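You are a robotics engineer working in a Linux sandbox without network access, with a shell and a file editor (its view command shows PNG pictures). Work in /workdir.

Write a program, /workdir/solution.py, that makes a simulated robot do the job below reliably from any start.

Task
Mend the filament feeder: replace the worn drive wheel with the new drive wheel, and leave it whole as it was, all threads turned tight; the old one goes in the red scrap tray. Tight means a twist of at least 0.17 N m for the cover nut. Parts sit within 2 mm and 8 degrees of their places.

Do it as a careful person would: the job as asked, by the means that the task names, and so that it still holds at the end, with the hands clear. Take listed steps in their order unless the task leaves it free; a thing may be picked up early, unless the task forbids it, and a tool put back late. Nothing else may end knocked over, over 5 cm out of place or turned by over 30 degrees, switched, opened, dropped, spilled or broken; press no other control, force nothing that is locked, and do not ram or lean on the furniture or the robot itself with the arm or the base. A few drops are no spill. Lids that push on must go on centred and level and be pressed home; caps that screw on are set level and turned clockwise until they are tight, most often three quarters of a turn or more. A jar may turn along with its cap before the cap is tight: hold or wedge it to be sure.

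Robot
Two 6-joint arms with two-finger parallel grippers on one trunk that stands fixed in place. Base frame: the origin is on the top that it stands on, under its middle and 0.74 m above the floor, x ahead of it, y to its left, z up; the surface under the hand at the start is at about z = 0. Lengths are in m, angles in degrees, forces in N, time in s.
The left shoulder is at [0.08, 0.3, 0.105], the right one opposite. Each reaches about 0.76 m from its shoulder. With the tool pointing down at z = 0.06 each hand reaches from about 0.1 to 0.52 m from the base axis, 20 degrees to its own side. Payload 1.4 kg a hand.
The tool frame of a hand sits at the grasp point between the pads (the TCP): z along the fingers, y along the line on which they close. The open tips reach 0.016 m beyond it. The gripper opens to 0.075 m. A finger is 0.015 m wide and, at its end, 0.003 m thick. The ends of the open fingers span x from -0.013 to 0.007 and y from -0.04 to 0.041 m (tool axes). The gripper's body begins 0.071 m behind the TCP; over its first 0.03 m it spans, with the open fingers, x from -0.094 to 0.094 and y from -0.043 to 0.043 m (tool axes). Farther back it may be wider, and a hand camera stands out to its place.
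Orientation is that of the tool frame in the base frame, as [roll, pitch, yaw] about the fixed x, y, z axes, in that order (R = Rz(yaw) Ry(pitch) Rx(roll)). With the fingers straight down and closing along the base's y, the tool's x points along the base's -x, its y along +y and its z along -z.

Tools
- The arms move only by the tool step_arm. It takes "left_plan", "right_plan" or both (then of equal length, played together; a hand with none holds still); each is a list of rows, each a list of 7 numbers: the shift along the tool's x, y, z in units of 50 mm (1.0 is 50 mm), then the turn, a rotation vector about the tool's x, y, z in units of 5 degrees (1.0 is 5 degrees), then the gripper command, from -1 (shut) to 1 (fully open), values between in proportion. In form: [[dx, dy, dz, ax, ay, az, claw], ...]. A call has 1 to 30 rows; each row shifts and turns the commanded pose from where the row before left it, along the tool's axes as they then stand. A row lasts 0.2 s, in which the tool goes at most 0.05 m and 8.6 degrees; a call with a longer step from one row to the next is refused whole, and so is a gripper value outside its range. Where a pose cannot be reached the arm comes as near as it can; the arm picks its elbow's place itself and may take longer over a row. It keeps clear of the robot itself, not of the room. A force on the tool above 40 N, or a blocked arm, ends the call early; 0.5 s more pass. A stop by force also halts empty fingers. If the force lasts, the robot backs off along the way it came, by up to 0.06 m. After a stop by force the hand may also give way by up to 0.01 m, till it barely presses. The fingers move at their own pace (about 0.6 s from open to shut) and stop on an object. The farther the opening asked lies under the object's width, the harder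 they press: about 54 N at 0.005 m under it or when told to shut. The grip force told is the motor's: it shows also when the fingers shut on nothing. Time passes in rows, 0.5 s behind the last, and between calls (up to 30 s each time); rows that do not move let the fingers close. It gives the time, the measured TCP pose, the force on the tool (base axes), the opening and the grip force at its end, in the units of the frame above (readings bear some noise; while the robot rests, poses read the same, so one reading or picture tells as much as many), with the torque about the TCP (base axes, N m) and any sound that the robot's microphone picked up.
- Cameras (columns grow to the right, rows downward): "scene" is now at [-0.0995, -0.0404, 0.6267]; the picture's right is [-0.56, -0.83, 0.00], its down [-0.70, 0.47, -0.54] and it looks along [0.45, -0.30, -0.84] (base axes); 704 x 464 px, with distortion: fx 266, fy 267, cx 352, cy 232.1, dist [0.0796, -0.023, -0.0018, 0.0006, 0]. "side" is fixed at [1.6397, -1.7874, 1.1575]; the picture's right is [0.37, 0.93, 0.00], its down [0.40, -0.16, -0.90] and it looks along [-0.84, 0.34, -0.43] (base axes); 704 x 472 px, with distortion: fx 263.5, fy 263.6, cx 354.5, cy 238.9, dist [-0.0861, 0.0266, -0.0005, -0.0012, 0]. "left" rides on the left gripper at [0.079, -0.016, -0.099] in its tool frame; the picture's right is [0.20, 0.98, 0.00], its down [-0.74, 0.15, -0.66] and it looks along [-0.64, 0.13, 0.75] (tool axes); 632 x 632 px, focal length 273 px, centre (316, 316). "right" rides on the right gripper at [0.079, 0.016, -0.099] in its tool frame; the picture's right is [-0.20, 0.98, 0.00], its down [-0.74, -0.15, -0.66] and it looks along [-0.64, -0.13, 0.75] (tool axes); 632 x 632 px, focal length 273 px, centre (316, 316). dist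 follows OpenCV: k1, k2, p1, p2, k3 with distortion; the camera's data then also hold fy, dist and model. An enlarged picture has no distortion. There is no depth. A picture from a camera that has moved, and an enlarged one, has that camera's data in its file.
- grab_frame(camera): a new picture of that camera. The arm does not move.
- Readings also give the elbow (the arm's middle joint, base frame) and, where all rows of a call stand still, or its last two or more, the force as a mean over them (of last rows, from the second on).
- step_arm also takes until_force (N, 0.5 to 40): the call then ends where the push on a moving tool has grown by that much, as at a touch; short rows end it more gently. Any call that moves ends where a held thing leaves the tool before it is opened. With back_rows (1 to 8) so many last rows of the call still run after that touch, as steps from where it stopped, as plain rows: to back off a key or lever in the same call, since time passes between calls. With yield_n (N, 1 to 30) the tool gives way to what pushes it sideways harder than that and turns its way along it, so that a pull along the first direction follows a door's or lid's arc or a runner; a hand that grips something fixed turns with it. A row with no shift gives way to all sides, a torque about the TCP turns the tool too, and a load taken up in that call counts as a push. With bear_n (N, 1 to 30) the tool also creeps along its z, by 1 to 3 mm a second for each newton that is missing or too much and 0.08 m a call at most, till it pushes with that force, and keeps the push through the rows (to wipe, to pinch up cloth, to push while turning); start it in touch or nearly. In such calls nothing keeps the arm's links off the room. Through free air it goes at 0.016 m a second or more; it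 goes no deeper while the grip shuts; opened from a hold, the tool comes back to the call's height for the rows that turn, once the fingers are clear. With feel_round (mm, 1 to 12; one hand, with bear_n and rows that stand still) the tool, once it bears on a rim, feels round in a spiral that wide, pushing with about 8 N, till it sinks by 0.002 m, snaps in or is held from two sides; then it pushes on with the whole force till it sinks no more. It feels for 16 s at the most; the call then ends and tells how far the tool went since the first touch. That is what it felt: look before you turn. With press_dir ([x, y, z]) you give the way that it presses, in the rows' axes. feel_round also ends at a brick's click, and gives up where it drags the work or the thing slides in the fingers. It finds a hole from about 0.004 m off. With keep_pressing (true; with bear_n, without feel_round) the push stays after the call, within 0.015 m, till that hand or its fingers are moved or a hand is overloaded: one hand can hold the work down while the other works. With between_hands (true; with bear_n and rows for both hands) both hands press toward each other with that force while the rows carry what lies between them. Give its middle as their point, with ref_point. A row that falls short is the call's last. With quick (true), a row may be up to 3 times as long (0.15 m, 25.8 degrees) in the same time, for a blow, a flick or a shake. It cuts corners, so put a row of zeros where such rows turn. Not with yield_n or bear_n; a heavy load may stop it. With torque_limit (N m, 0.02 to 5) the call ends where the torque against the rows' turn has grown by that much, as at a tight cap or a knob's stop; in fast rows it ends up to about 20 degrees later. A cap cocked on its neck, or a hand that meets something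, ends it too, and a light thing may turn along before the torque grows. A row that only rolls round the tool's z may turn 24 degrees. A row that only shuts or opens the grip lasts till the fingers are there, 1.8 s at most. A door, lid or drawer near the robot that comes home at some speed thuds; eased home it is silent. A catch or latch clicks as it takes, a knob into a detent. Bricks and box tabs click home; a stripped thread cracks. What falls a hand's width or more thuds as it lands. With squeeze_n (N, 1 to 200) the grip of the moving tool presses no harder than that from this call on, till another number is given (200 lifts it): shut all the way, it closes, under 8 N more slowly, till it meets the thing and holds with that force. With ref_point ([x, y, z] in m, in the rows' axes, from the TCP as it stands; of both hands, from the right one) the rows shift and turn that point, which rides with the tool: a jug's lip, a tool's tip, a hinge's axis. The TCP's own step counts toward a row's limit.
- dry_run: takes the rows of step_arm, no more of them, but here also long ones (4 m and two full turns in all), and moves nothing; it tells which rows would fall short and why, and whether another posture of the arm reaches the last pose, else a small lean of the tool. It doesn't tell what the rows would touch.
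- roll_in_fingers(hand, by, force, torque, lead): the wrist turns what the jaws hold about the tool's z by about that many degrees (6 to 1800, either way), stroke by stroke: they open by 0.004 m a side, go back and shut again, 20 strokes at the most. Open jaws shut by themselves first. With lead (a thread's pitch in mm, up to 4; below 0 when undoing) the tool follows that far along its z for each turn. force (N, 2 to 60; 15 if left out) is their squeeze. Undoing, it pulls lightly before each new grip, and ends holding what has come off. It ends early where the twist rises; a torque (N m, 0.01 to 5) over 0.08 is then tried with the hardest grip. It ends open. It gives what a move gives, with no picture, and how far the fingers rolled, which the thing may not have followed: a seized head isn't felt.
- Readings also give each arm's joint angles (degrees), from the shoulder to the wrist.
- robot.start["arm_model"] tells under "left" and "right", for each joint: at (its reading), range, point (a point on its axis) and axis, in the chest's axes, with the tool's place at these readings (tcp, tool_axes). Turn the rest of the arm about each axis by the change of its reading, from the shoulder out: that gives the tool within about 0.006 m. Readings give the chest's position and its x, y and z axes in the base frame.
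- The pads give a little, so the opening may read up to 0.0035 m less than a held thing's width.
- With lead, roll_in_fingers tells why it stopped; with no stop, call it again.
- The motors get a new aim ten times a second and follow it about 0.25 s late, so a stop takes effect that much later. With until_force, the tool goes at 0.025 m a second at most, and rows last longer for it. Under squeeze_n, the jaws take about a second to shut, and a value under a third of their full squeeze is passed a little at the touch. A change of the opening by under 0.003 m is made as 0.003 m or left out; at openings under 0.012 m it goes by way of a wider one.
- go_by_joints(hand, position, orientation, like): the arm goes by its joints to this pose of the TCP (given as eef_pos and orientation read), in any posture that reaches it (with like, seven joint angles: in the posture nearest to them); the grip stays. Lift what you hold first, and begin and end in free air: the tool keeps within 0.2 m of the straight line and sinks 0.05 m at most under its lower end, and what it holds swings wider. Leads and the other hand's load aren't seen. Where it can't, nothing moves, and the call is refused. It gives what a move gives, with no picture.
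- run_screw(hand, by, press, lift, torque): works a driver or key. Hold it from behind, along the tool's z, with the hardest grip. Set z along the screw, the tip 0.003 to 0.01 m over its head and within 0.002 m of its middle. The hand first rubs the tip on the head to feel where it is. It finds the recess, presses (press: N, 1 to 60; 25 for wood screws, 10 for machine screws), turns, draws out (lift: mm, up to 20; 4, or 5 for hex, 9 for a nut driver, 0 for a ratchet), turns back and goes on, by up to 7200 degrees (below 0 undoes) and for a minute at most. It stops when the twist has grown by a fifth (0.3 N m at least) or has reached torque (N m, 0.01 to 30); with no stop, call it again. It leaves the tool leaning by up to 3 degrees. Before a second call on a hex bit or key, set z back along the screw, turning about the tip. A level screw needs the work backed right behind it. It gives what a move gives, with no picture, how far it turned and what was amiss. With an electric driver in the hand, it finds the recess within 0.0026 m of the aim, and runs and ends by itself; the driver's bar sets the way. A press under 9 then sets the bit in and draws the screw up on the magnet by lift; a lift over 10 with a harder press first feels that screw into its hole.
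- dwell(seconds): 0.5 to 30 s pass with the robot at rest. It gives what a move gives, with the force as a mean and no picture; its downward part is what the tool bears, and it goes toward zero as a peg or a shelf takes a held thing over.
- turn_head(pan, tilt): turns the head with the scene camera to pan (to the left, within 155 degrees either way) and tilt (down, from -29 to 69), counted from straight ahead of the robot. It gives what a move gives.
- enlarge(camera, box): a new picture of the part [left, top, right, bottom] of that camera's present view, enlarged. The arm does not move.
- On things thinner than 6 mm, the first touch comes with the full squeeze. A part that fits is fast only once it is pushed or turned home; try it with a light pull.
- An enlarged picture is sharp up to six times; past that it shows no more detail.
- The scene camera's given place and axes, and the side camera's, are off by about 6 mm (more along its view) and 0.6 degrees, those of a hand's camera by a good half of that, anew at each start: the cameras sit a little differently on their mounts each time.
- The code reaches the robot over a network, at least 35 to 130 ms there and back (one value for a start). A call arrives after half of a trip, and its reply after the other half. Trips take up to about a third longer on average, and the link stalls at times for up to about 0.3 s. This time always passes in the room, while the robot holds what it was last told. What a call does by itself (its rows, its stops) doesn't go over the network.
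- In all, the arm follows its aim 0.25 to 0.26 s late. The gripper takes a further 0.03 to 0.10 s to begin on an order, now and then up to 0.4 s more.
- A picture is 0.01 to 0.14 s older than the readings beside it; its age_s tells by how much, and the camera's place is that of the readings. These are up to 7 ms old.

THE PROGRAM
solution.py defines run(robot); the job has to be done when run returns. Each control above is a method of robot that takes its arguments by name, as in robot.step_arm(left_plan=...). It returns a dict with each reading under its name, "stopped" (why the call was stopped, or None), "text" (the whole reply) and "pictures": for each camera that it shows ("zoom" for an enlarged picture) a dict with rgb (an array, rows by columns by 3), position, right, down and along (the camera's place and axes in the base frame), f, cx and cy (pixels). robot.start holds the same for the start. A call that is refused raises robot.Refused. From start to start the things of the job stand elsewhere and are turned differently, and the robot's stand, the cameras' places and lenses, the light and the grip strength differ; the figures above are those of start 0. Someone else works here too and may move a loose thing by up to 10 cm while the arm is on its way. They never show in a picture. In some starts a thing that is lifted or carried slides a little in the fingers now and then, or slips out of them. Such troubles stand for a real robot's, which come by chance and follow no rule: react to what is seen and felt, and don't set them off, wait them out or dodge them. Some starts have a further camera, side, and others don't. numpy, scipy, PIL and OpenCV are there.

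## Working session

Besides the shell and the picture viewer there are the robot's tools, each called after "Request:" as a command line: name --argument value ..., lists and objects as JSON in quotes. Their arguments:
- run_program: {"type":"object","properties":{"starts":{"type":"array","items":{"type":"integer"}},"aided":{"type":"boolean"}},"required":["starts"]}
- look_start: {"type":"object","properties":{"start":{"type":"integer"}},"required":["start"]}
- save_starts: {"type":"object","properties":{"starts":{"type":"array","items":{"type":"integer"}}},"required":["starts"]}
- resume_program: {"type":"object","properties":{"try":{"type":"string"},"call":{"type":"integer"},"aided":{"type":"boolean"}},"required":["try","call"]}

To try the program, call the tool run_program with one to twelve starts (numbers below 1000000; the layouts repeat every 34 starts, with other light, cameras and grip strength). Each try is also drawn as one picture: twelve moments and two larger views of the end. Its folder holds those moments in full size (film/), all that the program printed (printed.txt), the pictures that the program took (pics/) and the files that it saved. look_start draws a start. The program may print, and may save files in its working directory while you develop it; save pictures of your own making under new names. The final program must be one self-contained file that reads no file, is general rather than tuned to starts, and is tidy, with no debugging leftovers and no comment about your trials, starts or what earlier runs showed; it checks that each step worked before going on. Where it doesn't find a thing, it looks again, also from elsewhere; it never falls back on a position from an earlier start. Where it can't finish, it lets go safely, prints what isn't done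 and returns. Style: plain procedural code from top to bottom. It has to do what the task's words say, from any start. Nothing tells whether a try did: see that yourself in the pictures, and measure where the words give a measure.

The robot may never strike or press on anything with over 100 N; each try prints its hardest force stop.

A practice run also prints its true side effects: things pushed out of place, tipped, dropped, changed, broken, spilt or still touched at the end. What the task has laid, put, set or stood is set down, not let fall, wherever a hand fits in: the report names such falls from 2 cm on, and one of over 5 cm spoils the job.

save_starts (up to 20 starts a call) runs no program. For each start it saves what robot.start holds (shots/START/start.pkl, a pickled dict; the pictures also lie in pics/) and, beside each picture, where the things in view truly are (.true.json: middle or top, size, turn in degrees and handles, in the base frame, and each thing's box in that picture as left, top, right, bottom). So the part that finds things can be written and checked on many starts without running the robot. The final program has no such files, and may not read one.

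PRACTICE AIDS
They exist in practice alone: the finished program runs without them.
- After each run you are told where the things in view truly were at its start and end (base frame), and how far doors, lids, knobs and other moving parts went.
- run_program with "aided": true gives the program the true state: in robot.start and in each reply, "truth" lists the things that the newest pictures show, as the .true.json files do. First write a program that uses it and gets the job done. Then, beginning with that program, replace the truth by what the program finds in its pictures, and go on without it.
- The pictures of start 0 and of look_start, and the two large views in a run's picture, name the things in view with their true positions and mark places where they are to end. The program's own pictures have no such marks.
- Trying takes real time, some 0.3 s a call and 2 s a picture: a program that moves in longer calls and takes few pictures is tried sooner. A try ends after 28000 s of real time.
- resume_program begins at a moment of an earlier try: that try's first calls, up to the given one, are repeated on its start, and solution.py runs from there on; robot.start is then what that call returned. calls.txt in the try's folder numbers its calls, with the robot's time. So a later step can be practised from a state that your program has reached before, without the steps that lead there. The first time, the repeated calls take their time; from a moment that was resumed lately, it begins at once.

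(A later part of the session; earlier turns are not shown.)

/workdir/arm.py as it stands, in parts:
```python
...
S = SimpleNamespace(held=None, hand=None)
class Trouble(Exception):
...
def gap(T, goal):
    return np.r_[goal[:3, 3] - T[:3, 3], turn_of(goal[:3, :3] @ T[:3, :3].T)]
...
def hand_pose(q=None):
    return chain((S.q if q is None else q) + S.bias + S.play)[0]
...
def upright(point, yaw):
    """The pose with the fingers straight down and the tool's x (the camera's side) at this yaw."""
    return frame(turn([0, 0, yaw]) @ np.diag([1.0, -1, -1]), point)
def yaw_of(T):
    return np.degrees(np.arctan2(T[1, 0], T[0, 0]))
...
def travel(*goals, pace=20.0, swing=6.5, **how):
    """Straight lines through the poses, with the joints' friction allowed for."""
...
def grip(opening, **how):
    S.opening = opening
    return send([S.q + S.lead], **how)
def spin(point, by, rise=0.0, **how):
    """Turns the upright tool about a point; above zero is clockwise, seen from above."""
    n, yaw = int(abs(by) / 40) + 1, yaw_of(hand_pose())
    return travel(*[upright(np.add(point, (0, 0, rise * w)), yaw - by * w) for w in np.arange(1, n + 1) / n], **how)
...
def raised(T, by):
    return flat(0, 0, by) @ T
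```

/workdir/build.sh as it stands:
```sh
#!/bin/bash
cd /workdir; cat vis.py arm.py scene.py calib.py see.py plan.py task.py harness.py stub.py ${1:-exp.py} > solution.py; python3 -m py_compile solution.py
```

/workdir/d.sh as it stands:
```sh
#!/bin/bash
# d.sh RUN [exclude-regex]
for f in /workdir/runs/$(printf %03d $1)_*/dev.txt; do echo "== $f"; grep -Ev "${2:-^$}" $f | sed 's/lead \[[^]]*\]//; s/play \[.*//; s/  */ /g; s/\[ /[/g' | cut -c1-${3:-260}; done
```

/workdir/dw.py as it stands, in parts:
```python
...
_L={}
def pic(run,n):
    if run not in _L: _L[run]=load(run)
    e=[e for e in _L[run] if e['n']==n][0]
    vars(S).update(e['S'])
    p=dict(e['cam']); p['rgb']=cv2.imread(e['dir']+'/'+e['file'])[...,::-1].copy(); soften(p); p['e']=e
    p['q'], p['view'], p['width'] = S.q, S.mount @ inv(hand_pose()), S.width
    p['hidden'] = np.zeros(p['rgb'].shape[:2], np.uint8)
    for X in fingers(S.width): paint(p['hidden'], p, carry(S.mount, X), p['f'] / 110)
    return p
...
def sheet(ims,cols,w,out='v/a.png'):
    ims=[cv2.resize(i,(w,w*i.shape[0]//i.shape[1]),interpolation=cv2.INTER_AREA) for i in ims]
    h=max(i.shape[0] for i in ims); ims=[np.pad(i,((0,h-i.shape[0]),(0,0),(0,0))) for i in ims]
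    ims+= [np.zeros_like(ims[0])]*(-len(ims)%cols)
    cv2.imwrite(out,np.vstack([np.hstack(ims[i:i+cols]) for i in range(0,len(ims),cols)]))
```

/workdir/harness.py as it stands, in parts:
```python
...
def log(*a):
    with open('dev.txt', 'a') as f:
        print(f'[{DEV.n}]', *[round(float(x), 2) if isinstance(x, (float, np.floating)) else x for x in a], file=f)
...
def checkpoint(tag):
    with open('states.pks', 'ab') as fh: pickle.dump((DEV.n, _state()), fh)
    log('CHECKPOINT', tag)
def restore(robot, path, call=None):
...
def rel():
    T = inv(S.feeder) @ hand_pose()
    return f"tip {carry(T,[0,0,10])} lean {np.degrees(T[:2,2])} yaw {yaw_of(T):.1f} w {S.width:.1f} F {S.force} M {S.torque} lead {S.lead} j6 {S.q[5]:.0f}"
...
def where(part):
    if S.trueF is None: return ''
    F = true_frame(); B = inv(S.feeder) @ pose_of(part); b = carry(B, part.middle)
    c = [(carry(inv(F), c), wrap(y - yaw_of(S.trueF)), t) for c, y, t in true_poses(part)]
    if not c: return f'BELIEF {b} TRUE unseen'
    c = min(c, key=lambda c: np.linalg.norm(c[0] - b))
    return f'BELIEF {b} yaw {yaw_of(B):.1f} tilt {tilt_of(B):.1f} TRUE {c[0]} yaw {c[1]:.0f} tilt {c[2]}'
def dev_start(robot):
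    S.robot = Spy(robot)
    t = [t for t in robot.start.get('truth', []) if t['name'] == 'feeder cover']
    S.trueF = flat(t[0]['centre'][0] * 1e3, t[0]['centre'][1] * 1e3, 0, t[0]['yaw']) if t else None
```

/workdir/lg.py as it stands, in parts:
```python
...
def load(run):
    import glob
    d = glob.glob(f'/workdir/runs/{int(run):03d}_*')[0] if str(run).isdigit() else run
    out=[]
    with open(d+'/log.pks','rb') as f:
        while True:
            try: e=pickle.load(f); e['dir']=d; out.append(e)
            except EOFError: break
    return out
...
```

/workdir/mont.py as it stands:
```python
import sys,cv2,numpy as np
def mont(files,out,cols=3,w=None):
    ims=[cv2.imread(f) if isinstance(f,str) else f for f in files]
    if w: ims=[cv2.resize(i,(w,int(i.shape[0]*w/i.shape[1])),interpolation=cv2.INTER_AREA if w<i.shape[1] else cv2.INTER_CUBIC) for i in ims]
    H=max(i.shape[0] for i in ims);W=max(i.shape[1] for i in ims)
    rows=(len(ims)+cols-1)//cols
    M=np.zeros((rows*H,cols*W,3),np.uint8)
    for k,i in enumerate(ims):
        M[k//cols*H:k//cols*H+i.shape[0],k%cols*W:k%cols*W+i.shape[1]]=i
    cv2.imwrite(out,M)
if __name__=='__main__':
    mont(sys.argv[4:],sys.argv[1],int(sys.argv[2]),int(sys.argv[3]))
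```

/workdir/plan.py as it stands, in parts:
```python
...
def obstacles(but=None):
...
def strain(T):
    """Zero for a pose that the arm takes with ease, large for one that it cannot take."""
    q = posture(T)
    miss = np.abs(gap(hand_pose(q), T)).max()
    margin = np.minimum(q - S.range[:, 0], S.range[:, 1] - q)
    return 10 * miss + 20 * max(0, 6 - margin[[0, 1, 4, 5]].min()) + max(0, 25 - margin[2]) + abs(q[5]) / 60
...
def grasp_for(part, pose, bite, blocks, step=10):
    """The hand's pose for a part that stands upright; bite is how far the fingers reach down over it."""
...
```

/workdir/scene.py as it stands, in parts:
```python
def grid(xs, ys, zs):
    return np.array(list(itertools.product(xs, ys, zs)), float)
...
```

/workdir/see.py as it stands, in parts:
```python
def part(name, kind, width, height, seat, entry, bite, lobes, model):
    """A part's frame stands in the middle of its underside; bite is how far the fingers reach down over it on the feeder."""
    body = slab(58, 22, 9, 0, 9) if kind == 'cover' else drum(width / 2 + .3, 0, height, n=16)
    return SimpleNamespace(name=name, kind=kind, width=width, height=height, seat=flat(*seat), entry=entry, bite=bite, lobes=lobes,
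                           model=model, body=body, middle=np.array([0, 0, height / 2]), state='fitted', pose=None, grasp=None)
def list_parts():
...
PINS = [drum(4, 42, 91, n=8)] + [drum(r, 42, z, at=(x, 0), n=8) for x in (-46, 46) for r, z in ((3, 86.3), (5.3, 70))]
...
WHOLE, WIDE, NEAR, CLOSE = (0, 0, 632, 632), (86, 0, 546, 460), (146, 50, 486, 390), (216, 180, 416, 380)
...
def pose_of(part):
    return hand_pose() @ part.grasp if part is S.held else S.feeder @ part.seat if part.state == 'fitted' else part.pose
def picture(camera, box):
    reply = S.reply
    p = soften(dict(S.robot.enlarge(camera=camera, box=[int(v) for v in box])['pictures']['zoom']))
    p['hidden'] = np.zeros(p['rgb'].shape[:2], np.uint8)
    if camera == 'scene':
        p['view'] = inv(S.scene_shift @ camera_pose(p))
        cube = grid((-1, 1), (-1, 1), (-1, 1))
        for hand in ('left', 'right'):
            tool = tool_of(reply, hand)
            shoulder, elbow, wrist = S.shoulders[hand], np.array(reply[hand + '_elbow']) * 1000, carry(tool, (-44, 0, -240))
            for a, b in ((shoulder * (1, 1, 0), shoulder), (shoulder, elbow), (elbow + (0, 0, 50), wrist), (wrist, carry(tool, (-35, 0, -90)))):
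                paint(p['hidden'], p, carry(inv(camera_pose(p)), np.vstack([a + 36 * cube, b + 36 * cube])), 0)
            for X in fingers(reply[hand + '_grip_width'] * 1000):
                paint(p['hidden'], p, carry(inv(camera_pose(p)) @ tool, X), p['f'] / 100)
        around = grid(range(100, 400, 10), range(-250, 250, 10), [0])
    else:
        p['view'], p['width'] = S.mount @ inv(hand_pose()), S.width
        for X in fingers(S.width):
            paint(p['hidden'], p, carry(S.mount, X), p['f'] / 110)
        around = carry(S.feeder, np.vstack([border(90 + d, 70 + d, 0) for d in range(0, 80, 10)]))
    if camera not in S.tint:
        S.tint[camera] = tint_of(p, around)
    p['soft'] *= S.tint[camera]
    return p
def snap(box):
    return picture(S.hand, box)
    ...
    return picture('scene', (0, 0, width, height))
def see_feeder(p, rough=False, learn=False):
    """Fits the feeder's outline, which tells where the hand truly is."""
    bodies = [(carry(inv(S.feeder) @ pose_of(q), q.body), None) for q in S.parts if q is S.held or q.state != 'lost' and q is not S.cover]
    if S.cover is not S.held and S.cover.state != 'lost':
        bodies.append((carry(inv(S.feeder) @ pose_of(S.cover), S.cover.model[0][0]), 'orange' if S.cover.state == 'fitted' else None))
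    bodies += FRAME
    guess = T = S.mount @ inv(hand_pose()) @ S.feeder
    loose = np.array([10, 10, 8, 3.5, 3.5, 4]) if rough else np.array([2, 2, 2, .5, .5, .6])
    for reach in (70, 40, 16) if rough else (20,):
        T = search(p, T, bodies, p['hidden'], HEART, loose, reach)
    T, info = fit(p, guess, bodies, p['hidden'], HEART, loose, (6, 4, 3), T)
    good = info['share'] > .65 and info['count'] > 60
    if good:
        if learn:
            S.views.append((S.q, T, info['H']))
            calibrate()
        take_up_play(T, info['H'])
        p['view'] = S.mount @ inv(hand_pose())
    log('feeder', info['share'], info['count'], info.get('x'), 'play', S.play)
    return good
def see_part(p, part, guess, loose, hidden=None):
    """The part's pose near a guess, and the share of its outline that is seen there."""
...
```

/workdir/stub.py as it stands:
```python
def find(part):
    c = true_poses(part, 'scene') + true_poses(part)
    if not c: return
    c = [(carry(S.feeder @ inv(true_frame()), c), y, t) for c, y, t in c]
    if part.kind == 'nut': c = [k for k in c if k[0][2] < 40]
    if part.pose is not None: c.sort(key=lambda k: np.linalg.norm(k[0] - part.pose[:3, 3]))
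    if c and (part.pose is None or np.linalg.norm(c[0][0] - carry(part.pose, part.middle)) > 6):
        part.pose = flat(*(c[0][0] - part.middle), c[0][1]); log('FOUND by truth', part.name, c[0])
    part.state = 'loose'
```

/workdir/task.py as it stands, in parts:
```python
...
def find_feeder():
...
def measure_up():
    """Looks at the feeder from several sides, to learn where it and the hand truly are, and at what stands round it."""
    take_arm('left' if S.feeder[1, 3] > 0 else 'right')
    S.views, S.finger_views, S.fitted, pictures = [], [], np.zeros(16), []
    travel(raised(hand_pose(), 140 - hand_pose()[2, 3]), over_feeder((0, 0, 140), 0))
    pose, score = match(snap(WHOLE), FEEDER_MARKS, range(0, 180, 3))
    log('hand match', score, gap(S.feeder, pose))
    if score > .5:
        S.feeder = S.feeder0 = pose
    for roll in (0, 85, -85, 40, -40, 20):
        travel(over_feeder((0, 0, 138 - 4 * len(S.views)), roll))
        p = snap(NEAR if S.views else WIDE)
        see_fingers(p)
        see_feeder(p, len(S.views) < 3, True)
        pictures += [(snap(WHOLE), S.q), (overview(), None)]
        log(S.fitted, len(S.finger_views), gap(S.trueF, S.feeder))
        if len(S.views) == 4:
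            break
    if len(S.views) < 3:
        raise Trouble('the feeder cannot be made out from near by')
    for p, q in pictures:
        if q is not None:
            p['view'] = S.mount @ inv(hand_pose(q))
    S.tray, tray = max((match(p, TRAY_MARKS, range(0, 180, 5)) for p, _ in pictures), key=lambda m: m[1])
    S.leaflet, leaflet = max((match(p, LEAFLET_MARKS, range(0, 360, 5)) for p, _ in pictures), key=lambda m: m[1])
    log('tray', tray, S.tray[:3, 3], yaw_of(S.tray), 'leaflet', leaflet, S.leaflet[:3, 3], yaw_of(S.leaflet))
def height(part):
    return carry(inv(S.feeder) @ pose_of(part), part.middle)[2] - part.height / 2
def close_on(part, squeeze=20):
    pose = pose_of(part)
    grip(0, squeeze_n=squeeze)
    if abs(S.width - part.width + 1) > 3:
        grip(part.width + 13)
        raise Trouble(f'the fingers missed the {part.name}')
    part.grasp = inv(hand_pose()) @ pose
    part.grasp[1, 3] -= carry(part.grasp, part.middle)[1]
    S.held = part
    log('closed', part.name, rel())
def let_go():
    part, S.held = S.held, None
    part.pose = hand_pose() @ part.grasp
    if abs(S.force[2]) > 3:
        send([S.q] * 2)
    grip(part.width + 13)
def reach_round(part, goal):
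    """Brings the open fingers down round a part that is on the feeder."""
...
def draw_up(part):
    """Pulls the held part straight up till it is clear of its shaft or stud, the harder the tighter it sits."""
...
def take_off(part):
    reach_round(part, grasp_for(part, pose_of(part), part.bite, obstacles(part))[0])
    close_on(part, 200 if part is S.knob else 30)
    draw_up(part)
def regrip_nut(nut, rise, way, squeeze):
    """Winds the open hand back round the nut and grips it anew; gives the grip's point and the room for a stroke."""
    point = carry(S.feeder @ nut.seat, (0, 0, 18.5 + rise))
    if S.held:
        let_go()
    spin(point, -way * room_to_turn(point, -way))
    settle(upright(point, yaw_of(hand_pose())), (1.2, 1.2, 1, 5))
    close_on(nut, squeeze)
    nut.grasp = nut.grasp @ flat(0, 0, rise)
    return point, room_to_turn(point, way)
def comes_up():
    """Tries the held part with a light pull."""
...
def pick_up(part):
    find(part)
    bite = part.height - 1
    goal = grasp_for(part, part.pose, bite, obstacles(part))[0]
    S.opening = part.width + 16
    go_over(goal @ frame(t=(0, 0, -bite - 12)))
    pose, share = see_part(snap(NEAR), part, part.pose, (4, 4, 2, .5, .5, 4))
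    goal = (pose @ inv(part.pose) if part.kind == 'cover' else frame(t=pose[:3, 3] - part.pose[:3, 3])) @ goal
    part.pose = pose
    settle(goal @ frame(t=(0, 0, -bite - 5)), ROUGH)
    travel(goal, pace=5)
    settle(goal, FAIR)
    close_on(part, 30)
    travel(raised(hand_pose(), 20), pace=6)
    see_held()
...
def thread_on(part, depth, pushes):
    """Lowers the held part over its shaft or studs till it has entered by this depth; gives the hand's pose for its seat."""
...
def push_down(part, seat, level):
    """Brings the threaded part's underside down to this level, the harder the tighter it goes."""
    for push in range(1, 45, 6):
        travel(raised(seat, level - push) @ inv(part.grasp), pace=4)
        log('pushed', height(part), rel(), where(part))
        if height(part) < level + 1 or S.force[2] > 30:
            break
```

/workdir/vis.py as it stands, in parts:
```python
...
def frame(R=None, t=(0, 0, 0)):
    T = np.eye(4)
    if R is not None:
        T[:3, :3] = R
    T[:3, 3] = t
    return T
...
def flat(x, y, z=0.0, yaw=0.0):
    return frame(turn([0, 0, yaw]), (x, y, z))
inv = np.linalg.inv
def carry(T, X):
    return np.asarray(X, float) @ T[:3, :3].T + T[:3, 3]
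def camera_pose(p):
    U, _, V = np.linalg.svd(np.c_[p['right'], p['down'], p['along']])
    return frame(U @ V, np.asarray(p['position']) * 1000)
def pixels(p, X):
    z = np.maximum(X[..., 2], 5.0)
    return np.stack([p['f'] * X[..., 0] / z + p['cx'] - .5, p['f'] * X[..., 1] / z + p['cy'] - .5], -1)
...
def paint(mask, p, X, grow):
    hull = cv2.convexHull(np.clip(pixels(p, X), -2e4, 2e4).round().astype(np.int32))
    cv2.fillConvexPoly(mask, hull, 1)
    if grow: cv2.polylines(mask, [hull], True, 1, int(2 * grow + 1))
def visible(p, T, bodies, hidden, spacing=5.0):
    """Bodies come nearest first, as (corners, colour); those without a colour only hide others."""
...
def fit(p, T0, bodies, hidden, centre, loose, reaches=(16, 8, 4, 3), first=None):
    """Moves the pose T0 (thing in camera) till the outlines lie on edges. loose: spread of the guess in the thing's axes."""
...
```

```bash
cd /workdir
cat >> task.py <<'E'
def level_of(part):
    """The height of the part's underside on its shaft or studs as the hand's camera sees it; None if it is not there."""
    see_feeder(snap(NEAR))
    p = zoom_on(S.hand, carry(S.feeder @ part.seat, np.vstack([part.body, part.body + (0, 0, part.entry - part.seat[2, 3])])), 8)
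    best = .6, None
    for level in np.arange(part.seat[2, 3], part.entry, 3):
        hidden = p['hidden'].copy()
        for X in PINS:
            through = part.kind == 'cover' or abs(X[:, 0].mean() - part.seat[0, 3]) < 1
            if X[:, 2].max() > level + part.height or not through:
                paint(hidden, p, carry(p['view'] @ S.feeder, np.maximum(X, (-99, -99, through * (level + part.height)))), 4)
        pose, share = see_part(p, part, S.feeder @ raised(part.seat, level - part.seat[2, 3]), (.4, .4, 1.2, 1, 1, .5), hidden)
        if share > best[0]:
            best = share, pose[2, 3] - S.feeder[2, 3]
    log('level', part.name, best, where(part))
    return best[1]
def leave(part):
    let_go()
    part.state = 'fitted'
    travel(hand_pose() @ frame(t=(0, 0, -part.height - 6)), pace=6)
def seat_wheel(wheel, level):
    """Turns the wheel under a light push till its bore takes the shaft's hexagon."""
    pose = S.feeder @ flat(0, 0, level)
    goal = min((S.feeder @ upright((0, 0, level + 27), yaw) for yaw in (35, 215)), key=lambda T: strain(T) + strain(T @ flat(0, 0, 0, 70)))
    reach_round(wheel, goal)
    close_on(wheel, 30, pose)
    for _ in range(9):
        spin(goal[:3, 3] - (0, 0, 6), 8, swing=3)
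        log('wheel', height(wheel), rel())
        if height(wheel) < level - 3:
            break
    leave(wheel)
def grip_again(part, level):
    pose = S.feeder @ raised(part.seat, level - part.seat[2, 3])
    reach_round(part, grasp_for(part, pose, part.bite, obstacles(part))[0])
    close_on(part, 200, pose)
    return raised(pose, -level)
def screw_on(nut):
    """Starts the nut, runs it down, and tightens it with the hardest grip."""
    turned = 0
    for _ in range(18):
        rise = max(0, 6 - turned / 360)
        point, by = regrip_nut(nut, rise, 1, 35)
        spin(point - (0, 0, 5 * (turned == 0)), by, -min(by / 360, rise))
        log('turned', turned + by, S.torque[2], S.lead[5], rel())
        if turned == 0 and comes_up():
            draw_up(nut)
            raise Trouble('a cover nut did not take the thread')
        turned += by
        if (S.torque[2] > .13 or turned > 2300) and tighten(nut):
            return leave(nut)
    raise Trouble('a cover nut does not get tight')
def tighten(nut):
    point, _ = regrip_nut(nut, 0, 1, 200)
    yaw, twists = yaw_of(hand_pose()), [0]
    for by in range(3, 42, 3):
        travel(upright(point, yaw - by))
        twists.append(S.torque[2])
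        if np.mean(twists[-2:]) > .35:
            break
    log('twists', twists, where(nut))
    return np.mean(sorted(twists)[-2:]) > .29
def remove(part):
    if part.state == 'fitted':
        (unscrew if part.kind == 'nut' else take_off)(part)
    elif S.held is not part:
        pick_up(part)
    (scrap if part is S.worn else park)(part)
def refit(part):
    home = part.seat[2, 3]
    if part.state != 'fitted':
        if S.held is not part:
            pick_up(part)
        checkpoint(part.name + ' held')
        if part.kind in ('bearing', 'knob'):
            grip(0, squeeze_n=200)
            push_down(part, thread_on(part, 3.5, (7, 15, 23, 30)), home - 2 * (part is S.knob))
        elif part.kind == 'nut':
            thread_on(part, -1, (5,))
        else:
            push_down(part, thread_on(part, 7, (12,)), max(home, 52))
        leave(part)
    if part.kind == 'nut':
        screw_on(part)
    for _ in range(4):
        level = level_of(part)
        if level is None:
            part.state = 'lost'
            raise Trouble(f'the {part.name} is not in its place')
        if level < home + 1.5:
            return
        if part.kind == 'wheel':
            seat_wheel(part, level)
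        elif part.kind != 'nut':
            push_down(part, grip_again(part, level), home - 2)
            leave(part)
    raise Trouble(f'the {part.name} does not go home')
def persist(step, part):
    for tries_left in range(5, -1, -1):
        try:
            return step(part)
        except Trouble as trouble:
            log('TROUBLE', trouble, where(part))
            checkpoint('trouble')
            if not tries_left:
                raise
E
python3 - <<'E'
s=open('task.py').read()
s=s.replace("""def close_on(part, squeeze=20):
    pose = pose_of(part)
""","""def close_on(part, squeeze, pose):
""")
s=s.replace("close_on(part, 200 if part is S.knob else 30)","close_on(part, 200 if part.kind in ('knob', 'bearing') else 30, pose_of(part))")
s=s.replace("""    close_on(nut, squeeze)
    nut.grasp = nut.grasp @ flat(0, 0, rise)
""","""    close_on(nut, squeeze, raised(S.feeder @ nut.seat, rise))
""")
s=s.replace("    close_on(part, 30)\n","    close_on(part, 30, pose)\n")
s=s.replace("log(S.fitted, len(S.finger_views), gap(S.trueF, S.feeder))","log(S.fitted, len(S.finger_views))")
open('task.py','w').write(s)
s=open('see.py').read()
s=s.replace("def see_feeder(",'''def zoom_on(camera, X, margin):
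    """An enlarged picture of these points and what lies round them."""
    lens = S.start['pictures'][camera]
    view = S.mount @ inv(hand_pose()) if camera == S.hand else S.scene_view
    uv = pixels(lens, carry(view, (X[:, None] + margin * grid((-1, 1), (-1, 1), [0])).reshape(-1, 3)))
    size = np.array(lens['rgb'].shape[1::-1])
    side = np.clip(np.ptp(uv, axis=0).max(), 130, size.min())
    corner = np.clip((uv.min(0) + uv.max(0) - side) / 2, 0, size - side)
    return picture(camera, (*corner, *corner + side))
def see_feeder(''')
s=s.replace("p['view'] = inv(S.scene_shift @ camera_pose(p))","p['view'] = S.scene_view = inv(S.scene_shift @ camera_pose(p))")
open('see.py','w').write(s)
E
cat > exp0.py <<'E'
def run(robot):
    dev_start(robot); S.start = S.reply = robot.start
    S.shoulders = {h: np.array(robot.start['arm_model'][h]['point'][0]) * (1000, 1000, 0) + (0, 0, 105) for h in ('left', 'right')}
    S.tint, S.scene_shift, S.taken, S.tray, S.leaflet = {}, np.eye(4), [], None, None
    pickle.dump(robot.start, open('start.pkl', 'wb'))
    list_parts()
    find_feeder()
    measure_up()
    S.todo = [('remove', k) for k in range(6)] + [('refit', k) for k in (6, 4, 3, 1, 2, 0)]
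    checkpoint('measured')
    work()
E
cat >> harness.py <<'E'
def work():
    try:
        while S.todo:
            step, k = S.todo[0]
            persist(globals()[step], S.parts[k]); S.todo.pop(0)
            log(where(S.parts[k])); checkpoint(f'{step} {S.parts[k].name} done')
        travel(raised(hand_pose(), 25))
    except Trouble as t: print('GAVE UP', t)
def resume(robot, run, call):
    restore(robot, run, call); S.start = pickle.load(open(f'/workdir/runs/{run}/start.pkl', 'rb')); pickle.dump(S.start, open('start.pkl', 'wb'))
    old = S.parts; held = S.held; list_parts()
    for a, b in zip(old, S.parts):
        b.state, b.pose, b.grasp = a.state, a.pose, a.grasp
        if a is held: S.held = b
E
./build.sh exp0.py
```

```text
(no output)
```

Request:
run_program --starts '[0,1,2,4,8,25]' --aided true

```text
start 0: the program ran to its end; ended at 1059 s after 696 calls; force stops 1, the hardest at 42 N; side effects: none; picture: runs/025_start0/film.png
truly, at the start (base frame, m): new drive wheel middle [0.256, -0.086, 0.009], turned -29.0 degrees; feeder cover middle [0.322, -0.212, 0.074], turned -52.0 degrees; cover nut middle [0.294, -0.175, 0.085], turned -52.0 degrees; cover nut middle [0.35, -0.248, 0.085], turned -52.0 degrees; feed knob middle [0.322, -0.212, 0.089], turned -52.0 degrees; red scrap tray top [0.51, -0.366, 0.003], turned -79.0 degrees; masking tape middle [0.301, 0.429, 0.013], turned -52.0 degrees; red scrap tray middle [0.51, -0.366, 0.015], turned -79.0 degrees; leaflet middle [0.59, -0.065, 0.133], turned -46.0 degrees
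truly, at the end (base frame, m): new drive wheel middle [0.322, -0.212, 0.061], turned -121.0 degrees; ball bearing middle [0.29, -0.056, 0.005], turned -53.0 degrees; feeder cover middle [0.384, -0.12, 0.004], turned -53.0 degrees; cover nut middle [0.21, -0.132, 0.006], turned 19.0 degrees; cover nut middle [0.373, -0.336, 0.006], turned -61.0 degrees; feed knob middle [0.272, -0.327, 0.008], turned -97.0 degrees; red scrap tray top [0.51, -0.366, 0.003], turned -79.0 degrees; masking tape middle [0.301, 0.429, 0.013], turned -52.0 degrees; red scrap tray middle [0.51, -0.366, 0.015], turned -79.0 degrees; leaflet middle [0.59, -0.065, 0.133], turned -46.0 degrees
GAVE UP the new wheel is not in its place

start 1: the program ran to its end; ended at 890 s after 541 calls; force stops 1, the hardest at 42 N; side effects: none; picture: runs/025_start1/film.png
truly, at the start (base frame, m): new drive wheel middle [0.444, -0.439, 0.009], turned -134.0 degrees; feeder cover middle [0.353, -0.233, 0.074], turned -39.0 degrees; cover nut middle [0.317, -0.204, 0.085], turned -39.0 degrees; cover nut middle [0.388, -0.262, 0.085], turned -39.0 degrees; feed knob middle [0.353, -0.233, 0.089], turned -39.0 degrees; red scrap tray top [0.527, -0.343, 0.003], turned 7.0 degrees; red scrap tray middle [0.527, -0.343, 0.015], turned 7.0 degrees; masking tape middle [0.19, 0.387, 0.013], turned -39.0 degrees; leaflet middle [0.598, -0.048, 0.133], turned -37.0 degrees
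truly, at the end (base frame, m): new drive wheel middle [0.353, -0.233, 0.051], turned 24.0 degrees; ball bearing middle [0.262, -0.066, 0.005], turned -40.0 degrees; feeder cover middle [0.367, -0.109, 0.004], turned -40.0 degrees; cover nut middle [0.263, -0.141, 0.006], turned 10.0 degrees; cover nut middle [0.34, -0.36, 0.006], turned -69.0 degrees; feed knob middle [0.281, -0.315, 0.008], turned -84.0 degrees; worn drive wheel middle [0.509, -0.345, 0.013], turned 7.0 degrees; red scrap tray top [0.528, -0.343, 0.003], turned 7.0 degrees; red scrap tray middle [0.528, -0.343, 0.015], turned 7.0 degrees; masking tape middle [0.19, 0.387, 0.013], turned -39.0 degrees; leaflet middle [0.598, -0.048, 0.133], turned -37.0 degrees
GAVE UP the new wheel is not in its place

start 2: the program ran to its end; ended at 918 s after 607 calls; force stops 3, the hardest at 44 N; side effects: feeder wheel is still touched; picture: runs/025_start2/film.png
truly, at the start (base frame, m): new drive wheel middle [0.297, -0.226, 0.009], turned -136.0 degrees; feeder cover middle [0.295, -0.07, 0.074], turned -7.0 degrees; cover nut middle [0.249, -0.065, 0.085], turned -7.0 degrees; cover nut middle [0.34, -0.076, 0.085], turned -7.0 degrees; feed knob middle [0.295, -0.07, 0.089], turned -7.0 degrees; red scrap tray top [0.579, -0.163, 0.003], turned -69.0 degrees; leaflet middle [0.334, 0.096, 0.133], turned -7.0 degrees; red scrap tray middle [0.579, -0.163, 0.015], turned -69.0 degrees; notepad middle [0.802, 0.222, 0.004], turned 81.0 degrees
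truly, at the end (base frame, m): new drive wheel middle [0.295, -0.071, 0.051], turned 176.0 degrees; ball bearing middle [0.221, -0.171, 0.005], turned -7.0 degrees; feeder cover middle [0.405, -0.252, 0.004], turned 38.0 degrees; cover nut middle [0.162, -0.069, 0.006], turned 33.0 degrees; cover nut middle [0.366, -0.188, 0.006], turned -27.0 degrees; feed knob middle [0.295, -0.18, 0.008], turned -51.0 degrees; worn drive wheel middle [0.554, -0.175, 0.013], turned 10.0 degrees; red scrap tray top [0.579, -0.163, 0.003], turned -69.0 degrees; leaflet middle [0.334, 0.096, 0.133], turned -7.0 degrees; red scrap tray middle [0.579, -0.163, 0.015], turned -69.0 degrees; notepad middle [0.802, 0.222, 0.004], turned 81.0 degrees
GAVE UP the hand met something

start 4: the program ran to its end; ended at 805 s after 484 calls; force stops 4, the hardest at 57 N; side effects: none; picture: runs/025_start4/film.png
truly, at the start (base frame, m): new drive wheel middle [0.399, -0.126, 0.009], turned 8.0 degrees; feeder cover middle [0.377, -0.199, 0.074], turned -35.0 degrees; cover nut middle [0.339, -0.173, 0.085], turned -35.0 degrees; cover nut middle [0.414, -0.226, 0.085], turned -35.0 degrees; feed knob middle [0.377, -0.199, 0.089], turned -35.0 degrees; worn drive wheel middle [0.377, -0.199, 0.051], turned -35.0 degrees; red scrap tray top [0.486, -0.306, 0.003], turned -37.0 degrees; red scrap tray middle [0.486, -0.306, 0.015], turned -37.0 degrees; masking tape middle [0.166, 0.407, 0.013], turned -35.0 degrees; leaflet middle [0.552, 0.067, 0.133], turned -29.0 degrees
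truly, at the end (base frame, m): new drive wheel middle [0.377, -0.199, 0.051], turned 86.0 degrees; ball bearing middle [0.254, -0.246, 0.005], turned -35.0 degrees; feeder cover middle [0.304, -0.05, 0.004], turned 10.0 degrees; cover nut middle [0.268, -0.126, 0.006], turned -3.0 degrees; cover nut middle [0.371, -0.337, 0.006], turned -173.0 degrees; feed knob middle [0.313, -0.288, 0.008], turned -80.0 degrees; worn drive wheel middle [0.488, -0.309, 0.013], turned 41.0 degrees; red scrap tray top [0.486, -0.306, 0.003], turned -37.0 degrees; red scrap tray middle [0.486, -0.306, 0.015], turned -37.0 degrees; masking tape middle [0.166, 0.407, 0.013], turned -35.0 degrees; leaflet middle [0.552, 0.067, 0.133], turned -29.0 degrees
GAVE UP the hand met something

start 8: the program ran to its end; ended at 877 s after 506 calls; force stops 0; side effects: none; picture: runs/025_start8/film.png
truly, at the start (base frame, m): new drive wheel middle [0.178, -0.183, 0.009], turned 110.0 degrees; feeder cover middle [0.296, -0.142, 0.074], turned -81.0 degrees; cover nut middle [0.289, -0.097, 0.085], turned -81.0 degrees; cover nut middle [0.303, -0.188, 0.085], turned -81.0 degrees; feed knob middle [0.296, -0.142, 0.089], turned -81.0 degrees; worn drive wheel middle [0.296, -0.142, 0.051], turned -81.0 degrees; red scrap tray top [0.364, -0.352, 0.003], turned -87.0 degrees; red scrap tray middle [0.364, -0.352, 0.015], turned -87.0 degrees; masking tape middle [0.588, 0.429, 0.013], turned -81.0 degrees; leaflet middle [0.592, -0.117, 0.133], turned -79.0 degrees; notepad middle [0.713, -0.554, 0.004], turned 7.0 degrees
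truly, at the end (base frame, m): new drive wheel middle [0.296, -0.142, 0.051], turned 103.0 degrees; ball bearing middle [0.335, -0.016, 0.005], turned -81.0 degrees; feeder cover middle [0.191, 0.01, 0.004], turned -83.0 degrees; cover nut middle [0.1, -0.073, 0.012], turned -79.0 degrees; cover nut middle [0.264, -0.016, 0.006], turned -21.0 degrees; feed knob middle [0.183, -0.114, 0.008], turned -36.0 degrees; worn drive wheel middle [0.363, -0.355, 0.013], turned -180.0 degrees; red scrap tray top [0.364, -0.352, 0.003], turned -87.0 degrees; red scrap tray middle [0.364, -0.352, 0.015], turned -87.0 degrees; masking tape middle [0.588, 0.429, 0.013], turned -81.0 degrees; leaflet middle [0.592, -0.117, 0.133], turned -79.0 degrees
GAVE UP the new wheel is not in its place

start 25: the program ran to its end; ended at 1520 s after 1197 calls; force stops 0; side effects: feeder wheel is still touched; picture: runs/025_start25/film.png
truly, at the start (base frame, m): new drive wheel middle [0.086, 0.061, 0.009], turned 37.0 degrees; feeder cover middle [0.168, 0.206, 0.074], turned -100.0 degrees; cover nut middle [0.176, 0.251, 0.085], turned -100.0 degrees; cover nut middle [0.16, 0.161, 0.085], turned -100.0 degrees; feed knob middle [0.168, 0.206, 0.089], turned -100.0 degrees; red scrap tray top [0.208, 0.034, 0.003], turned -76.0 degrees; notepad middle [0.432, -0.317, 0.004], turned -12.0 degrees; leaflet middle [0.492, 0.27, 0.133], turned -109.0 degrees; red scrap tray middle [0.208, 0.034, 0.015], turned -76.0 degrees; pen pot middle [0.402, -0.637, 0.049], turned -100.0 degrees
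truly, at the end (base frame, m): new drive wheel middle [0.168, 0.213, 0.106], turned 111.0 degrees; ball bearing middle [0.088, -0.048, 0.005], turned -100.0 degrees; feeder cover middle [0.19, 0.396, 0.004], turned 80.0 degrees; cover nut middle [0.284, 0.235, 0.006], turned 141.0 degrees; cover nut middle [0.067, 0.106, 0.006], turned -179.0 degrees; feed knob middle [0.261, 0.382, 0.008], turned -100.0 degrees; worn drive wheel middle [0.188, 0.018, 0.013], turned -76.0 degrees; red scrap tray top [0.208, 0.034, 0.003], turned -76.0 degrees; notepad middle [0.432, -0.317, 0.004], turned -12.0 degrees; red scrap tray middle [0.208, 0.034, 0.015], turned -76.0 degrees; leaflet middle [0.492, 0.27, 0.133], turned -109.0 degrees; pen pot middle [0.402, -0.637, 0.049], turned -100.0 degrees
GAVE UP the new wheel does not go on
```

```bash
cd /workdir; ./d.sh 25 | grep -E "==|TROUBLE|STOPPED|TEXT|level|FOUND|tray|REFUSED" | cut -c1-220
```

```text
== /workdir/runs/025_start0/dev.txt
[20] tray 0.76 [528. -352. 0.] 5.0 leaflet 0.9 [513.64 -114.72 -0.23] -45.0
[26] TEXT step_arm ['heard: pop']
[285] FOUND by truth new wheel (array([270.28, -86.27, 8.79]), -29.0, 0)
[326] level new wheel (np.float64(0.6119402985074627), np.float64(45.53086578392921)) BELIEF [0. 0. 51.] yaw 0.0 tilt 0.0 TRUE [0.79 -0.62 51. ] yaw -60 tilt 0
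[349] level new wheel (0.6, None) BELIEF [0. 0. 51.] yaw 0.0 tilt 0.0 TRUE [-0. 0. 51.] yaw -69 tilt 0
[350] TROUBLE the new wheel is not in its place BELIEF [-2.21 0.24 53.61] yaw -50.9 tilt 0.5 TRUE [-0. 0. 51.] yaw -69 tilt 0
[392] level new wheel (0.6, None) BELIEF [0. 0. 51.] yaw 0.0 tilt 0.0 TRUE [0.79 -0.62 51. ] yaw 117 tilt 0
[393] TROUBLE the new wheel is not in its place BELIEF [-0.07 -0.46 60.1 ] yaw 130.2 tilt 0.1 TRUE [0.79 -0.62 51. ] yaw 117 tilt 0
[395] FOUND by truth new wheel (array([334.4 , -212.17, 50.77]), 65.0, 0)
[447] level new wheel (np.float64(0.6015037593984962), np.float64(45.308610242993375)) BELIEF [0. 0. 51.] yaw 0.0 tilt 0.0 TRUE [0.79 -0.62 51. ] yaw 120 tilt 0
[473] level new wheel (0.6, None) BELIEF [0. 0. 51.] yaw 0.0 tilt 0.0 TRUE [-0. 0. 51.] yaw 112 tilt 0
[474] TROUBLE the new wheel is not in its place BELIEF [1.24 -0.57 52.54] yaw -48.5 tilt 1.3 TRUE [-0. 0. 51.] yaw 112 tilt 0
[535] level new wheel (0.6, None) BELIEF [0. 0. 51.] yaw 0.0 tilt 0.0 TRUE [-0. 0. 51.] yaw 117 tilt 0
[536] TROUBLE the new wheel is not in its place BELIEF [0.64 -0.46 59.46] yaw -49.5 tilt 0.1 TRUE [-0. 0. 51.] yaw 117 tilt 0
[538] FOUND by truth new wheel (array([334.21, -213.2 , 50.83]), 65.0, 0)
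[546] STOPPED step_arm stopped in row 2 (right hand): the force on the tool passed its limit at 42 N (the readings are from after the stop); the commanded pose is now the measured one
[547] TROUBLE the hand met something BELIEF [-3.43 1.84 48.35] yaw -62.3 tilt 0.0 TRUE [-0. 0. 51.] yaw 117 tilt 0
[695] level new wheel (0.6, None) BELIEF [0. 0. 51.] yaw 0.0 tilt 0.0 TRUE [-0. 0. 61.] yaw -69 tilt 1
[696] TROUBLE the new wheel is not in its place BELIEF [-0.61 -0.09 60.75] yaw 109.6 tilt 0.2 TRUE [-0. 0. 61.] yaw -69 tilt 1
== /workdir/runs/025_start1/dev.txt
[20] tray 0.9 [508. -360. 0.] 5.0 leaflet 0.97 [546.36 -121.57 -0.23] -35.0
[29] TEXT step_arm ['heard: pop']
[275] FOUND by truth new wheel (array([435.38, -453.27, 8.81]), -134.0, 0)
[324] level new wheel (0.6, None) BELIEF [0. 0. 51.] yaw 0.0 tilt 0.0 TRUE [0.78 0.63 51. ] yaw -62 tilt 0
[325] TROUBLE the new wheel is not in its place BELIEF [1.14 -0.25 60.3 ] yaw 129.7 tilt 0.4 TRUE [0.78 0.63 51. ] yaw -62 tilt 0
[327] FOUND by truth new wheel (array([351.77, -243.72, 50.81]), -101.0, 0)
[382] level new wheel (0.6, None) BELIEF [0. 0. 51.] yaw 0.0 tilt 0.0 TRUE [0.78 0.63 51. ] yaw -61 tilt 0
[383] TROUBLE the new wheel is not in its place BELIEF [1.59 0.3 60.55] yaw 120.0 tilt 0.3 TRUE [0.78 0.63 51. ] yaw -61 tilt 0
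[385] FOUND by truth new wheel (array([351.77, -243.72, 50.81]), -100.0, 0)
[437] level new wheel (np.float64(0.6015037593984962), np.float64(45.428156801502155)) BELIEF [0. 0. 51.] yaw 0.0 tilt 0.0 TRUE [0. -0. 51.] yaw -60 tilt 0
[460] level new wheel (0.6, None) BELIEF [0. 0. 51.] yaw -0.0 tilt 0.0 TRUE [0. -0. 51.] yaw -69 tilt 0
[461] TROUBLE the new wheel is not in its place BELIEF [-2.45 0.7 54.13] yaw -56.4 tilt 1.3 TRUE [0. -0. 51.] yaw -69 tilt 0
[476] STOPPED step_arm stopped in row 1 (right hand): the force on the tool passed its limit at 42 N (the readings are from after the stop); the commanded pose is now the measured one
[477] TROUBLE the hand met something BELIEF [-2.87 1.8 55.32] yaw -56.4 tilt 1.3 TRUE [0. -0. 51.] yaw -63 tilt 0
[508] level new wheel (0.6, None) BELIEF [0. 0. 51.] yaw -0.0 tilt 0.0 TRUE [0. -0. 61.] yaw 97 tilt 1
[509] TROUBLE the new wheel is not in its place BELIEF [1.01 -0.19 60.07] yaw 100.3 tilt 0.3 TRUE [0. -0. 61.] yaw 97 tilt 1
[540] level new wheel (0.6, None) BELIEF [0. 0. 51.] yaw -0.0 tilt 0.0 TRUE [0. -0. 51.] yaw 63 tilt 0
[541] TROUBLE the new wheel is not in its place BELIEF [0.35 -0.35 58.48] yaw 70.1 tilt 0.4 TRUE [0. -0. 51.] yaw 63 tilt 0
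== /workdir/runs/025_start2/dev.txt
[20] tray 0.76 [568. -172. 0.] 110.0 leaflet 0.77 [312.18 -2.72 -0.23] -10.0
[31] TEXT step_arm ['heard: pop']
[280] FOUND by truth new wheel (array([290.78, -227.88, 8.5 ]), -136.0, 0)
[308] level new wheel (np.float64(0.6014492753623188), np.float64(55.160166429455295)) BELIEF [0. 0. 51.] yaw -0.0 tilt 0.0 TRUE [0. 0. 61.] yaw -69 tilt 0
[326] level new wheel (0.6, None) BELIEF [0. 0. 51.] yaw 0.0 tilt 0.0 TRUE [0.99 0.12 51. ] yaw -117 tilt 0
[327] TROUBLE the new wheel is not in its place BELIEF [-0.57 0.5 57.64] yaw -46.7 tilt 0.6 TRUE [0.99 0.12 51. ] yaw -117 tilt 0
[329] FOUND by truth new wheel (array([287.64, -71.98, 50.54]), -124.0, 0)
[442] TROUBLE the new wheel does not go on BELIEF [0.83 -0.32 105.59] yaw 60.1 tilt 0.1 TRUE [7.07 -0.14 109. ] yaw -121 tilt 8
[534] level new wheel (np.float64(0.6394557823129252), np.float64(53.009274652564514)) BELIEF [0. 0. 51.] yaw 0.0 tilt 0.0 TRUE [-0.12 0.99 61. ] yaw -152 tilt 1
[552] level new wheel (0.6, None) BELIEF [0. 0. 51.] yaw 0.0 tilt 0.0 TRUE [-0.12 0.99 51. ] yaw -175 tilt 0
[553] TROUBLE the new wheel is not in its place BELIEF [-0.43 -0.14 57.76] yaw -23.2 tilt 0.8 TRUE [-0.12 0.99 51. ] yaw -175 tilt 0
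[555] FOUND by truth new wheel (array([288.67, -72.96, 50.57]), 178.0, 0)
[566] STOPPED step_arm stopped in row 2 (right hand): the force on the tool passed its limit at 40 N (the readings are from after the stop); the commanded pose is now the measured one
[567] TROUBLE the hand met something BELIEF [2.27 -2.79 49.42] yaw 5.0 tilt 0.0 TRUE [-0.12 0.99 51. ] yaw -175 tilt 0
[586] STOPPED step_arm stopped in row 1 (right hand): the force on the tool passed its limit at 43 N (the readings are from after the stop); the commanded pose is now the measured one
[587] TROUBLE the hand met something BELIEF [-3.29 1.69 47.9 ] yaw 5.0 tilt 0.0 TRUE [0. 0. 51.] yaw -180 tilt 0
[606] STOPPED step_arm stopped in row 1 (right hand): the force on the tool passed its limit at 44 N (the readings are from after the stop); the commanded pose is now the measured one
[607] TROUBLE the hand met something BELIEF [-3.49 0.45 46.85] yaw 5.0 tilt 0.1 TRUE [-0.12 0.99 51. ] yaw -177 tilt 0
== /workdir/runs/025_start25/dev.txt
[20] tray 1.0 [196. 20. 0.] 105.0 leaflet 0.73 [386.8 293.06 -0.23] -110.0
[29] TEXT step_arm ['heard: pop']
[320] FOUND by truth new wheel (array([95.28, 64.97, 9.11]), 37.0, 0)
[369] level new wheel (0.6, None) BELIEF [0. 0. 51.] yaw -0.0 tilt 0.0 TRUE [0. 0. 61.] yaw -151 tilt 0
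[370] TROUBLE the new wheel is not in its place BELIEF [-1.55 -0.21 61.66] yaw 29.8 tilt 0.5 TRUE [0. 0. 61.] yaw -151 tilt 0
[558] level new wheel (0.6, None) BELIEF [0. 0. 51.] yaw -0.0 tilt 0.0 TRUE [0. 0. 61.] yaw 28 tilt 1
[559] TROUBLE the new wheel is not in its place BELIEF [-5.86 -1.31 58.22] yaw -150.0 tilt 1.5 TRUE [0. 0. 61.] yaw 28 tilt 1
[561] FOUND by truth new wheel (array([175.4 , 211.02, 61.11]), -72.0, 1)
[603] level new wheel (0.6, None) BELIEF [0. 0. 51.] yaw -0.0 tilt 0.0 TRUE [0. 0. 61.] yaw 31 tilt 0
[604] TROUBLE the new wheel is not in its place BELIEF [-0.57 -0.42 61.67] yaw -149.7 tilt 0.4 TRUE [0. 0. 61.] yaw 31 tilt 0
[806] TROUBLE the new wheel does not go on BELIEF [0.56 0.54 101.43] yaw 29.9 tilt 0.9 TRUE [5.91 1.04 105. ] yaw -149 tilt 8
[994] TROUBLE the new wheel does not go on BELIEF [0.06 -0.64 104.37] yaw 29.7 tilt 0.3 TRUE [6.08 0.06 108. ] yaw -149 tilt 9
[1197] TROUBLE the new wheel does not go on BELIEF [0.66 1.12 102.62] yaw 29.7 tilt 0.5 TRUE [6.72 2.2 106. ] yaw -149 tilt 9
== /workdir/runs/025_start4/dev.txt
[20] tray 0.84 [500. -316. 0.] 140.0 leaflet 0.94 [491.43 -22.9 -0.23] -30.0
[27] TEXT step_arm ['heard: pop']
[286] FOUND by truth new wheel (array([410.37, -132.8 , 8.8 ]), 8.0, 0)
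[329] level new wheel (0.6, None) BELIEF [0. -0. 51.] yaw 0.0 tilt 0.0 TRUE [0. -0. 51.] yaw -64 tilt 0
[330] TROUBLE the new wheel is not in its place BELIEF [0.39 -0.29 61.89] yaw 130.1 tilt 0.1 TRUE [0. -0. 51.] yaw -64 tilt 0
[332] FOUND by truth new wheel (array([387.37, -205.49, 50.8 ]), -99.0, 0)
[345] STOPPED step_arm stopped in row 1 (right hand): the force on the tool passed its limit at 57 N (the readings are from after the stop); the commanded pose is now the measured one
[346] TROUBLE the hand met something BELIEF [-2.84 -0.12 49.27] yaw 116.8 tilt 0.0 TRUE [0. -0. 51.] yaw -60 tilt 0
[358] STOPPED step_arm stopped in row 2 (right hand): the force on the tool passed its limit at 42 N (the readings are from after the stop); the commanded pose is now the measured one
[359] TROUBLE the hand met something BELIEF [-4.53 0.27 47.36] yaw 116.8 tilt 0.0 TRUE [0. -0. 51.] yaw -60 tilt 0
[441] level new wheel (np.float64(0.6904761904761905), np.float64(55.87881821251826)) BELIEF [0. -0. 51.] yaw 0.0 tilt 0.0 TRUE [0.82 0.57 61. ] yaw 130 tilt 1
[453] level new wheel (0.6, None) BELIEF [0. 0. 51.] yaw -0.0 tilt 0.0 TRUE [0. -0. 51.] yaw 121 tilt 0
[454] TROUBLE the new wheel is not in its place BELIEF [-0.6 0.08 59.56] yaw -7.8 tilt 0.3 TRUE [0. -0. 51.] yaw 121 tilt 0
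[456] FOUND by truth new wheel (array([387.84, -205.39, 50.73]), 86.0, 0)
[469] STOPPED step_arm stopped in row 2 (right hand): the force on the tool passed its limit at 44 N (the readings are from after the stop); the commanded pose is now the measured one
[470] TROUBLE the hand met something BELIEF [-4.17 -0.16 48.26] yaw -58.2 tilt 0.0 TRUE [0. -0. 51.] yaw 121 tilt 0
[483] STOPPED step_arm stopped in row 2 (right hand): the force on the tool passed its limit at 43 N (the readings are from after the stop); the commanded pose is now the measured one
[484] TROUBLE the hand met something BELIEF [3.04 -4.16 45.97] yaw -58.2 tilt 0.0 TRUE [0. -0. 51.] yaw 121 tilt 0
== /workdir/runs/025_start8/dev.txt
[20] tray 0.85 [364. -364. 0.] 100.0 leaflet 0.68 [485.65 -163.18 -0.23] -80.0
[27] TEXT step_arm ['heard: pop']
[208] STOPPED step_arm stopped in row 30 (right hand): the held thing left the tool; the commanded pose is now the measured one
[209] TROUBLE the cover nut left the fingers BELIEF [110.32 88.5 18.98] yaw 140.2 tilt 2.6 TRUE [96.28 109.28 12. ] yaw 83 tilt 90
[211] FOUND by truth cover nut (array([170.79, -70.84, 11.83]), 9.0, 90)
[289] FOUND by truth new wheel (array([180.15, -186.99, 8.71]), 110.0, 0)
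[321] level new wheel (0.6, None) BELIEF [0. -0. 51.] yaw 0.0 tilt 0.0 TRUE [0. 0. 61.] yaw -161 tilt 1
[322] TROUBLE the new wheel is not in its place BELIEF [1.08 0.82 60.94] yaw 20.0 tilt 0.5 TRUE [0. 0. 61.] yaw -161 tilt 1
[360] level new wheel (0.6, None) BELIEF [0. -0. 51.] yaw 0.0 tilt 0.0 TRUE [0. 0. 61.] yaw -161 tilt 0
[361] TROUBLE the new wheel is not in its place BELIEF [0.1 0.45 60.84] yaw 20.1 tilt 0.3 TRUE [0. 0. 61.] yaw -161 tilt 0
[373] STOPPED step_arm stopped in row 7 (right hand): the held thing left the tool; the commanded pose is now the measured one
[374] TROUBLE the new wheel left the fingers BELIEF [0.56 -0.42 118.26] yaw 19.8 tilt 2.5 TRUE [0. 0. 51.] yaw 178 tilt 0
[376] FOUND by truth new wheel (array([298.49, -146.98, 50.71]), 97.0, 0)
[423] level new wheel (0.6, None) BELIEF [0. -0. 51.] yaw 0.0 tilt 0.0 TRUE [0. 0. 51.] yaw 177 tilt 0
[424] TROUBLE the new wheel is not in its place BELIEF [0.8 -0.09 60.71] yaw 10.2 tilt 0.1 TRUE [0. 0. 51.] yaw 177 tilt 0
[426] FOUND by truth new wheel (array([298.49, -146.98, 50.71]), 96.0, 0)
[474] level new wheel (0.6, None) BELIEF [0. -0. 51.] yaw 0.0 tilt 0.0 TRUE [0. 0. 61.] yaw -171 tilt 0
[475] TROUBLE the new wheel is not in its place BELIEF [0.75 -0.42 60.63] yaw 9.9 tilt 0.2 TRUE [0. 0. 61.] yaw -171 tilt 0
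[505] level new wheel (0.6, None) BELIEF [0. -0. 51.] yaw 0.0 tilt 0.0 TRUE [0. 0. 51.] yaw -176 tilt 0
[506] TROUBLE the new wheel is not in its place BELIEF [-0.01 0.1 60.87] yaw 9.6 tilt 0.7 TRUE [0. 0. 51.] yaw -176 tilt 0
```

```bash
cd /workdir && nproc; python3 - <<'E'
s=open('lg.py').read()
s=s.replace("d = glob.glob(f'/workdir/runs/{int(run):03d}_*')[0] if str(run).isdigit() else run","d = glob.glob(f'/workdir/runs/{int(run):03d}_*')[0] if str(run).isdigit() else '/workdir/runs/%03d_start%d' % tuple(map(int, str(run).split('.')))")
open('lg.py','w').write(s)
s=open('dw.py').read()
s=s.replace("e=[e for e in _L[run] if e['n']==n][0]","e=[e for e in _L[run] if e['n']<=n and 'file' in e][-1]")
s=s.replace("    return p\n","""    cam=e['kw']['camera']
    if cam=='scene': p['view']=inv(S.scene_shift@camera_pose(p)); p['hidden'][:]=0
    if cam in getattr(S,'tint',{}): p['soft']*=S.tint[cam]
    if hasattr(S,'parts'):
        old = S.parts; held = S.held; list_parts()
        for a, b in zip(old, S.parts):
            b.state, b.pose, b.grasp = a.state, a.pose, a.grasp
            if a is held: S.held = b
    return p
np.set_printoptions(suppress=True,linewidth=200,precision=2)
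def drawfit(p,part,pose,hidden=None,half=None):
    hidden=p['hidden'] if hidden is None else hidden
    T,info=fit(p,p['view']@pose,part.model,hidden,part.middle,[.01]*6,(3,))
    im=p['rgb'][...,::-1].copy(); cs,_=cv2.findContours(hidden,cv2.RETR_LIST,cv2.CHAIN_APPROX_NONE);cv2.drawContours(im,cs,-1,(255,0,255),1)
    for P,n,c,b in visible(p,T,part.model,hidden):
        for u,g in zip(pixels(p,P).round().astype(int),info['good'][info['body']==b]): cv2.circle(im,tuple(int(v) for v in u),2,(0,255,0) if g else (255,255,0),-1)
    uv=pixels(p,carry(T,part.body)); c=(uv.min(0)+uv.max(0))/2; half=half or np.ptp(uv,axis=0).max()*.75
    return cv2.getRectSubPix(im,(int(2*half),int(2*half)),tuple(map(float,c)))
""",1)
open('dw.py','w').write(s)
E
cat > t9.py <<'E'
exec(open('dw.py').read())
ims=[]
for run,n,z in (('25.0',325,0),('25.1',323,0),('25.2',307,10),('25.25',368,10),('25.4',328,0),('25.8',320,10)):
    p=pic(run,n); ims.append(drawfit(p,S.new,S.feeder@raised(S.new.seat,z)))
sheet(ims,3,450)
E
python3 t9.py
```

```text
2
```

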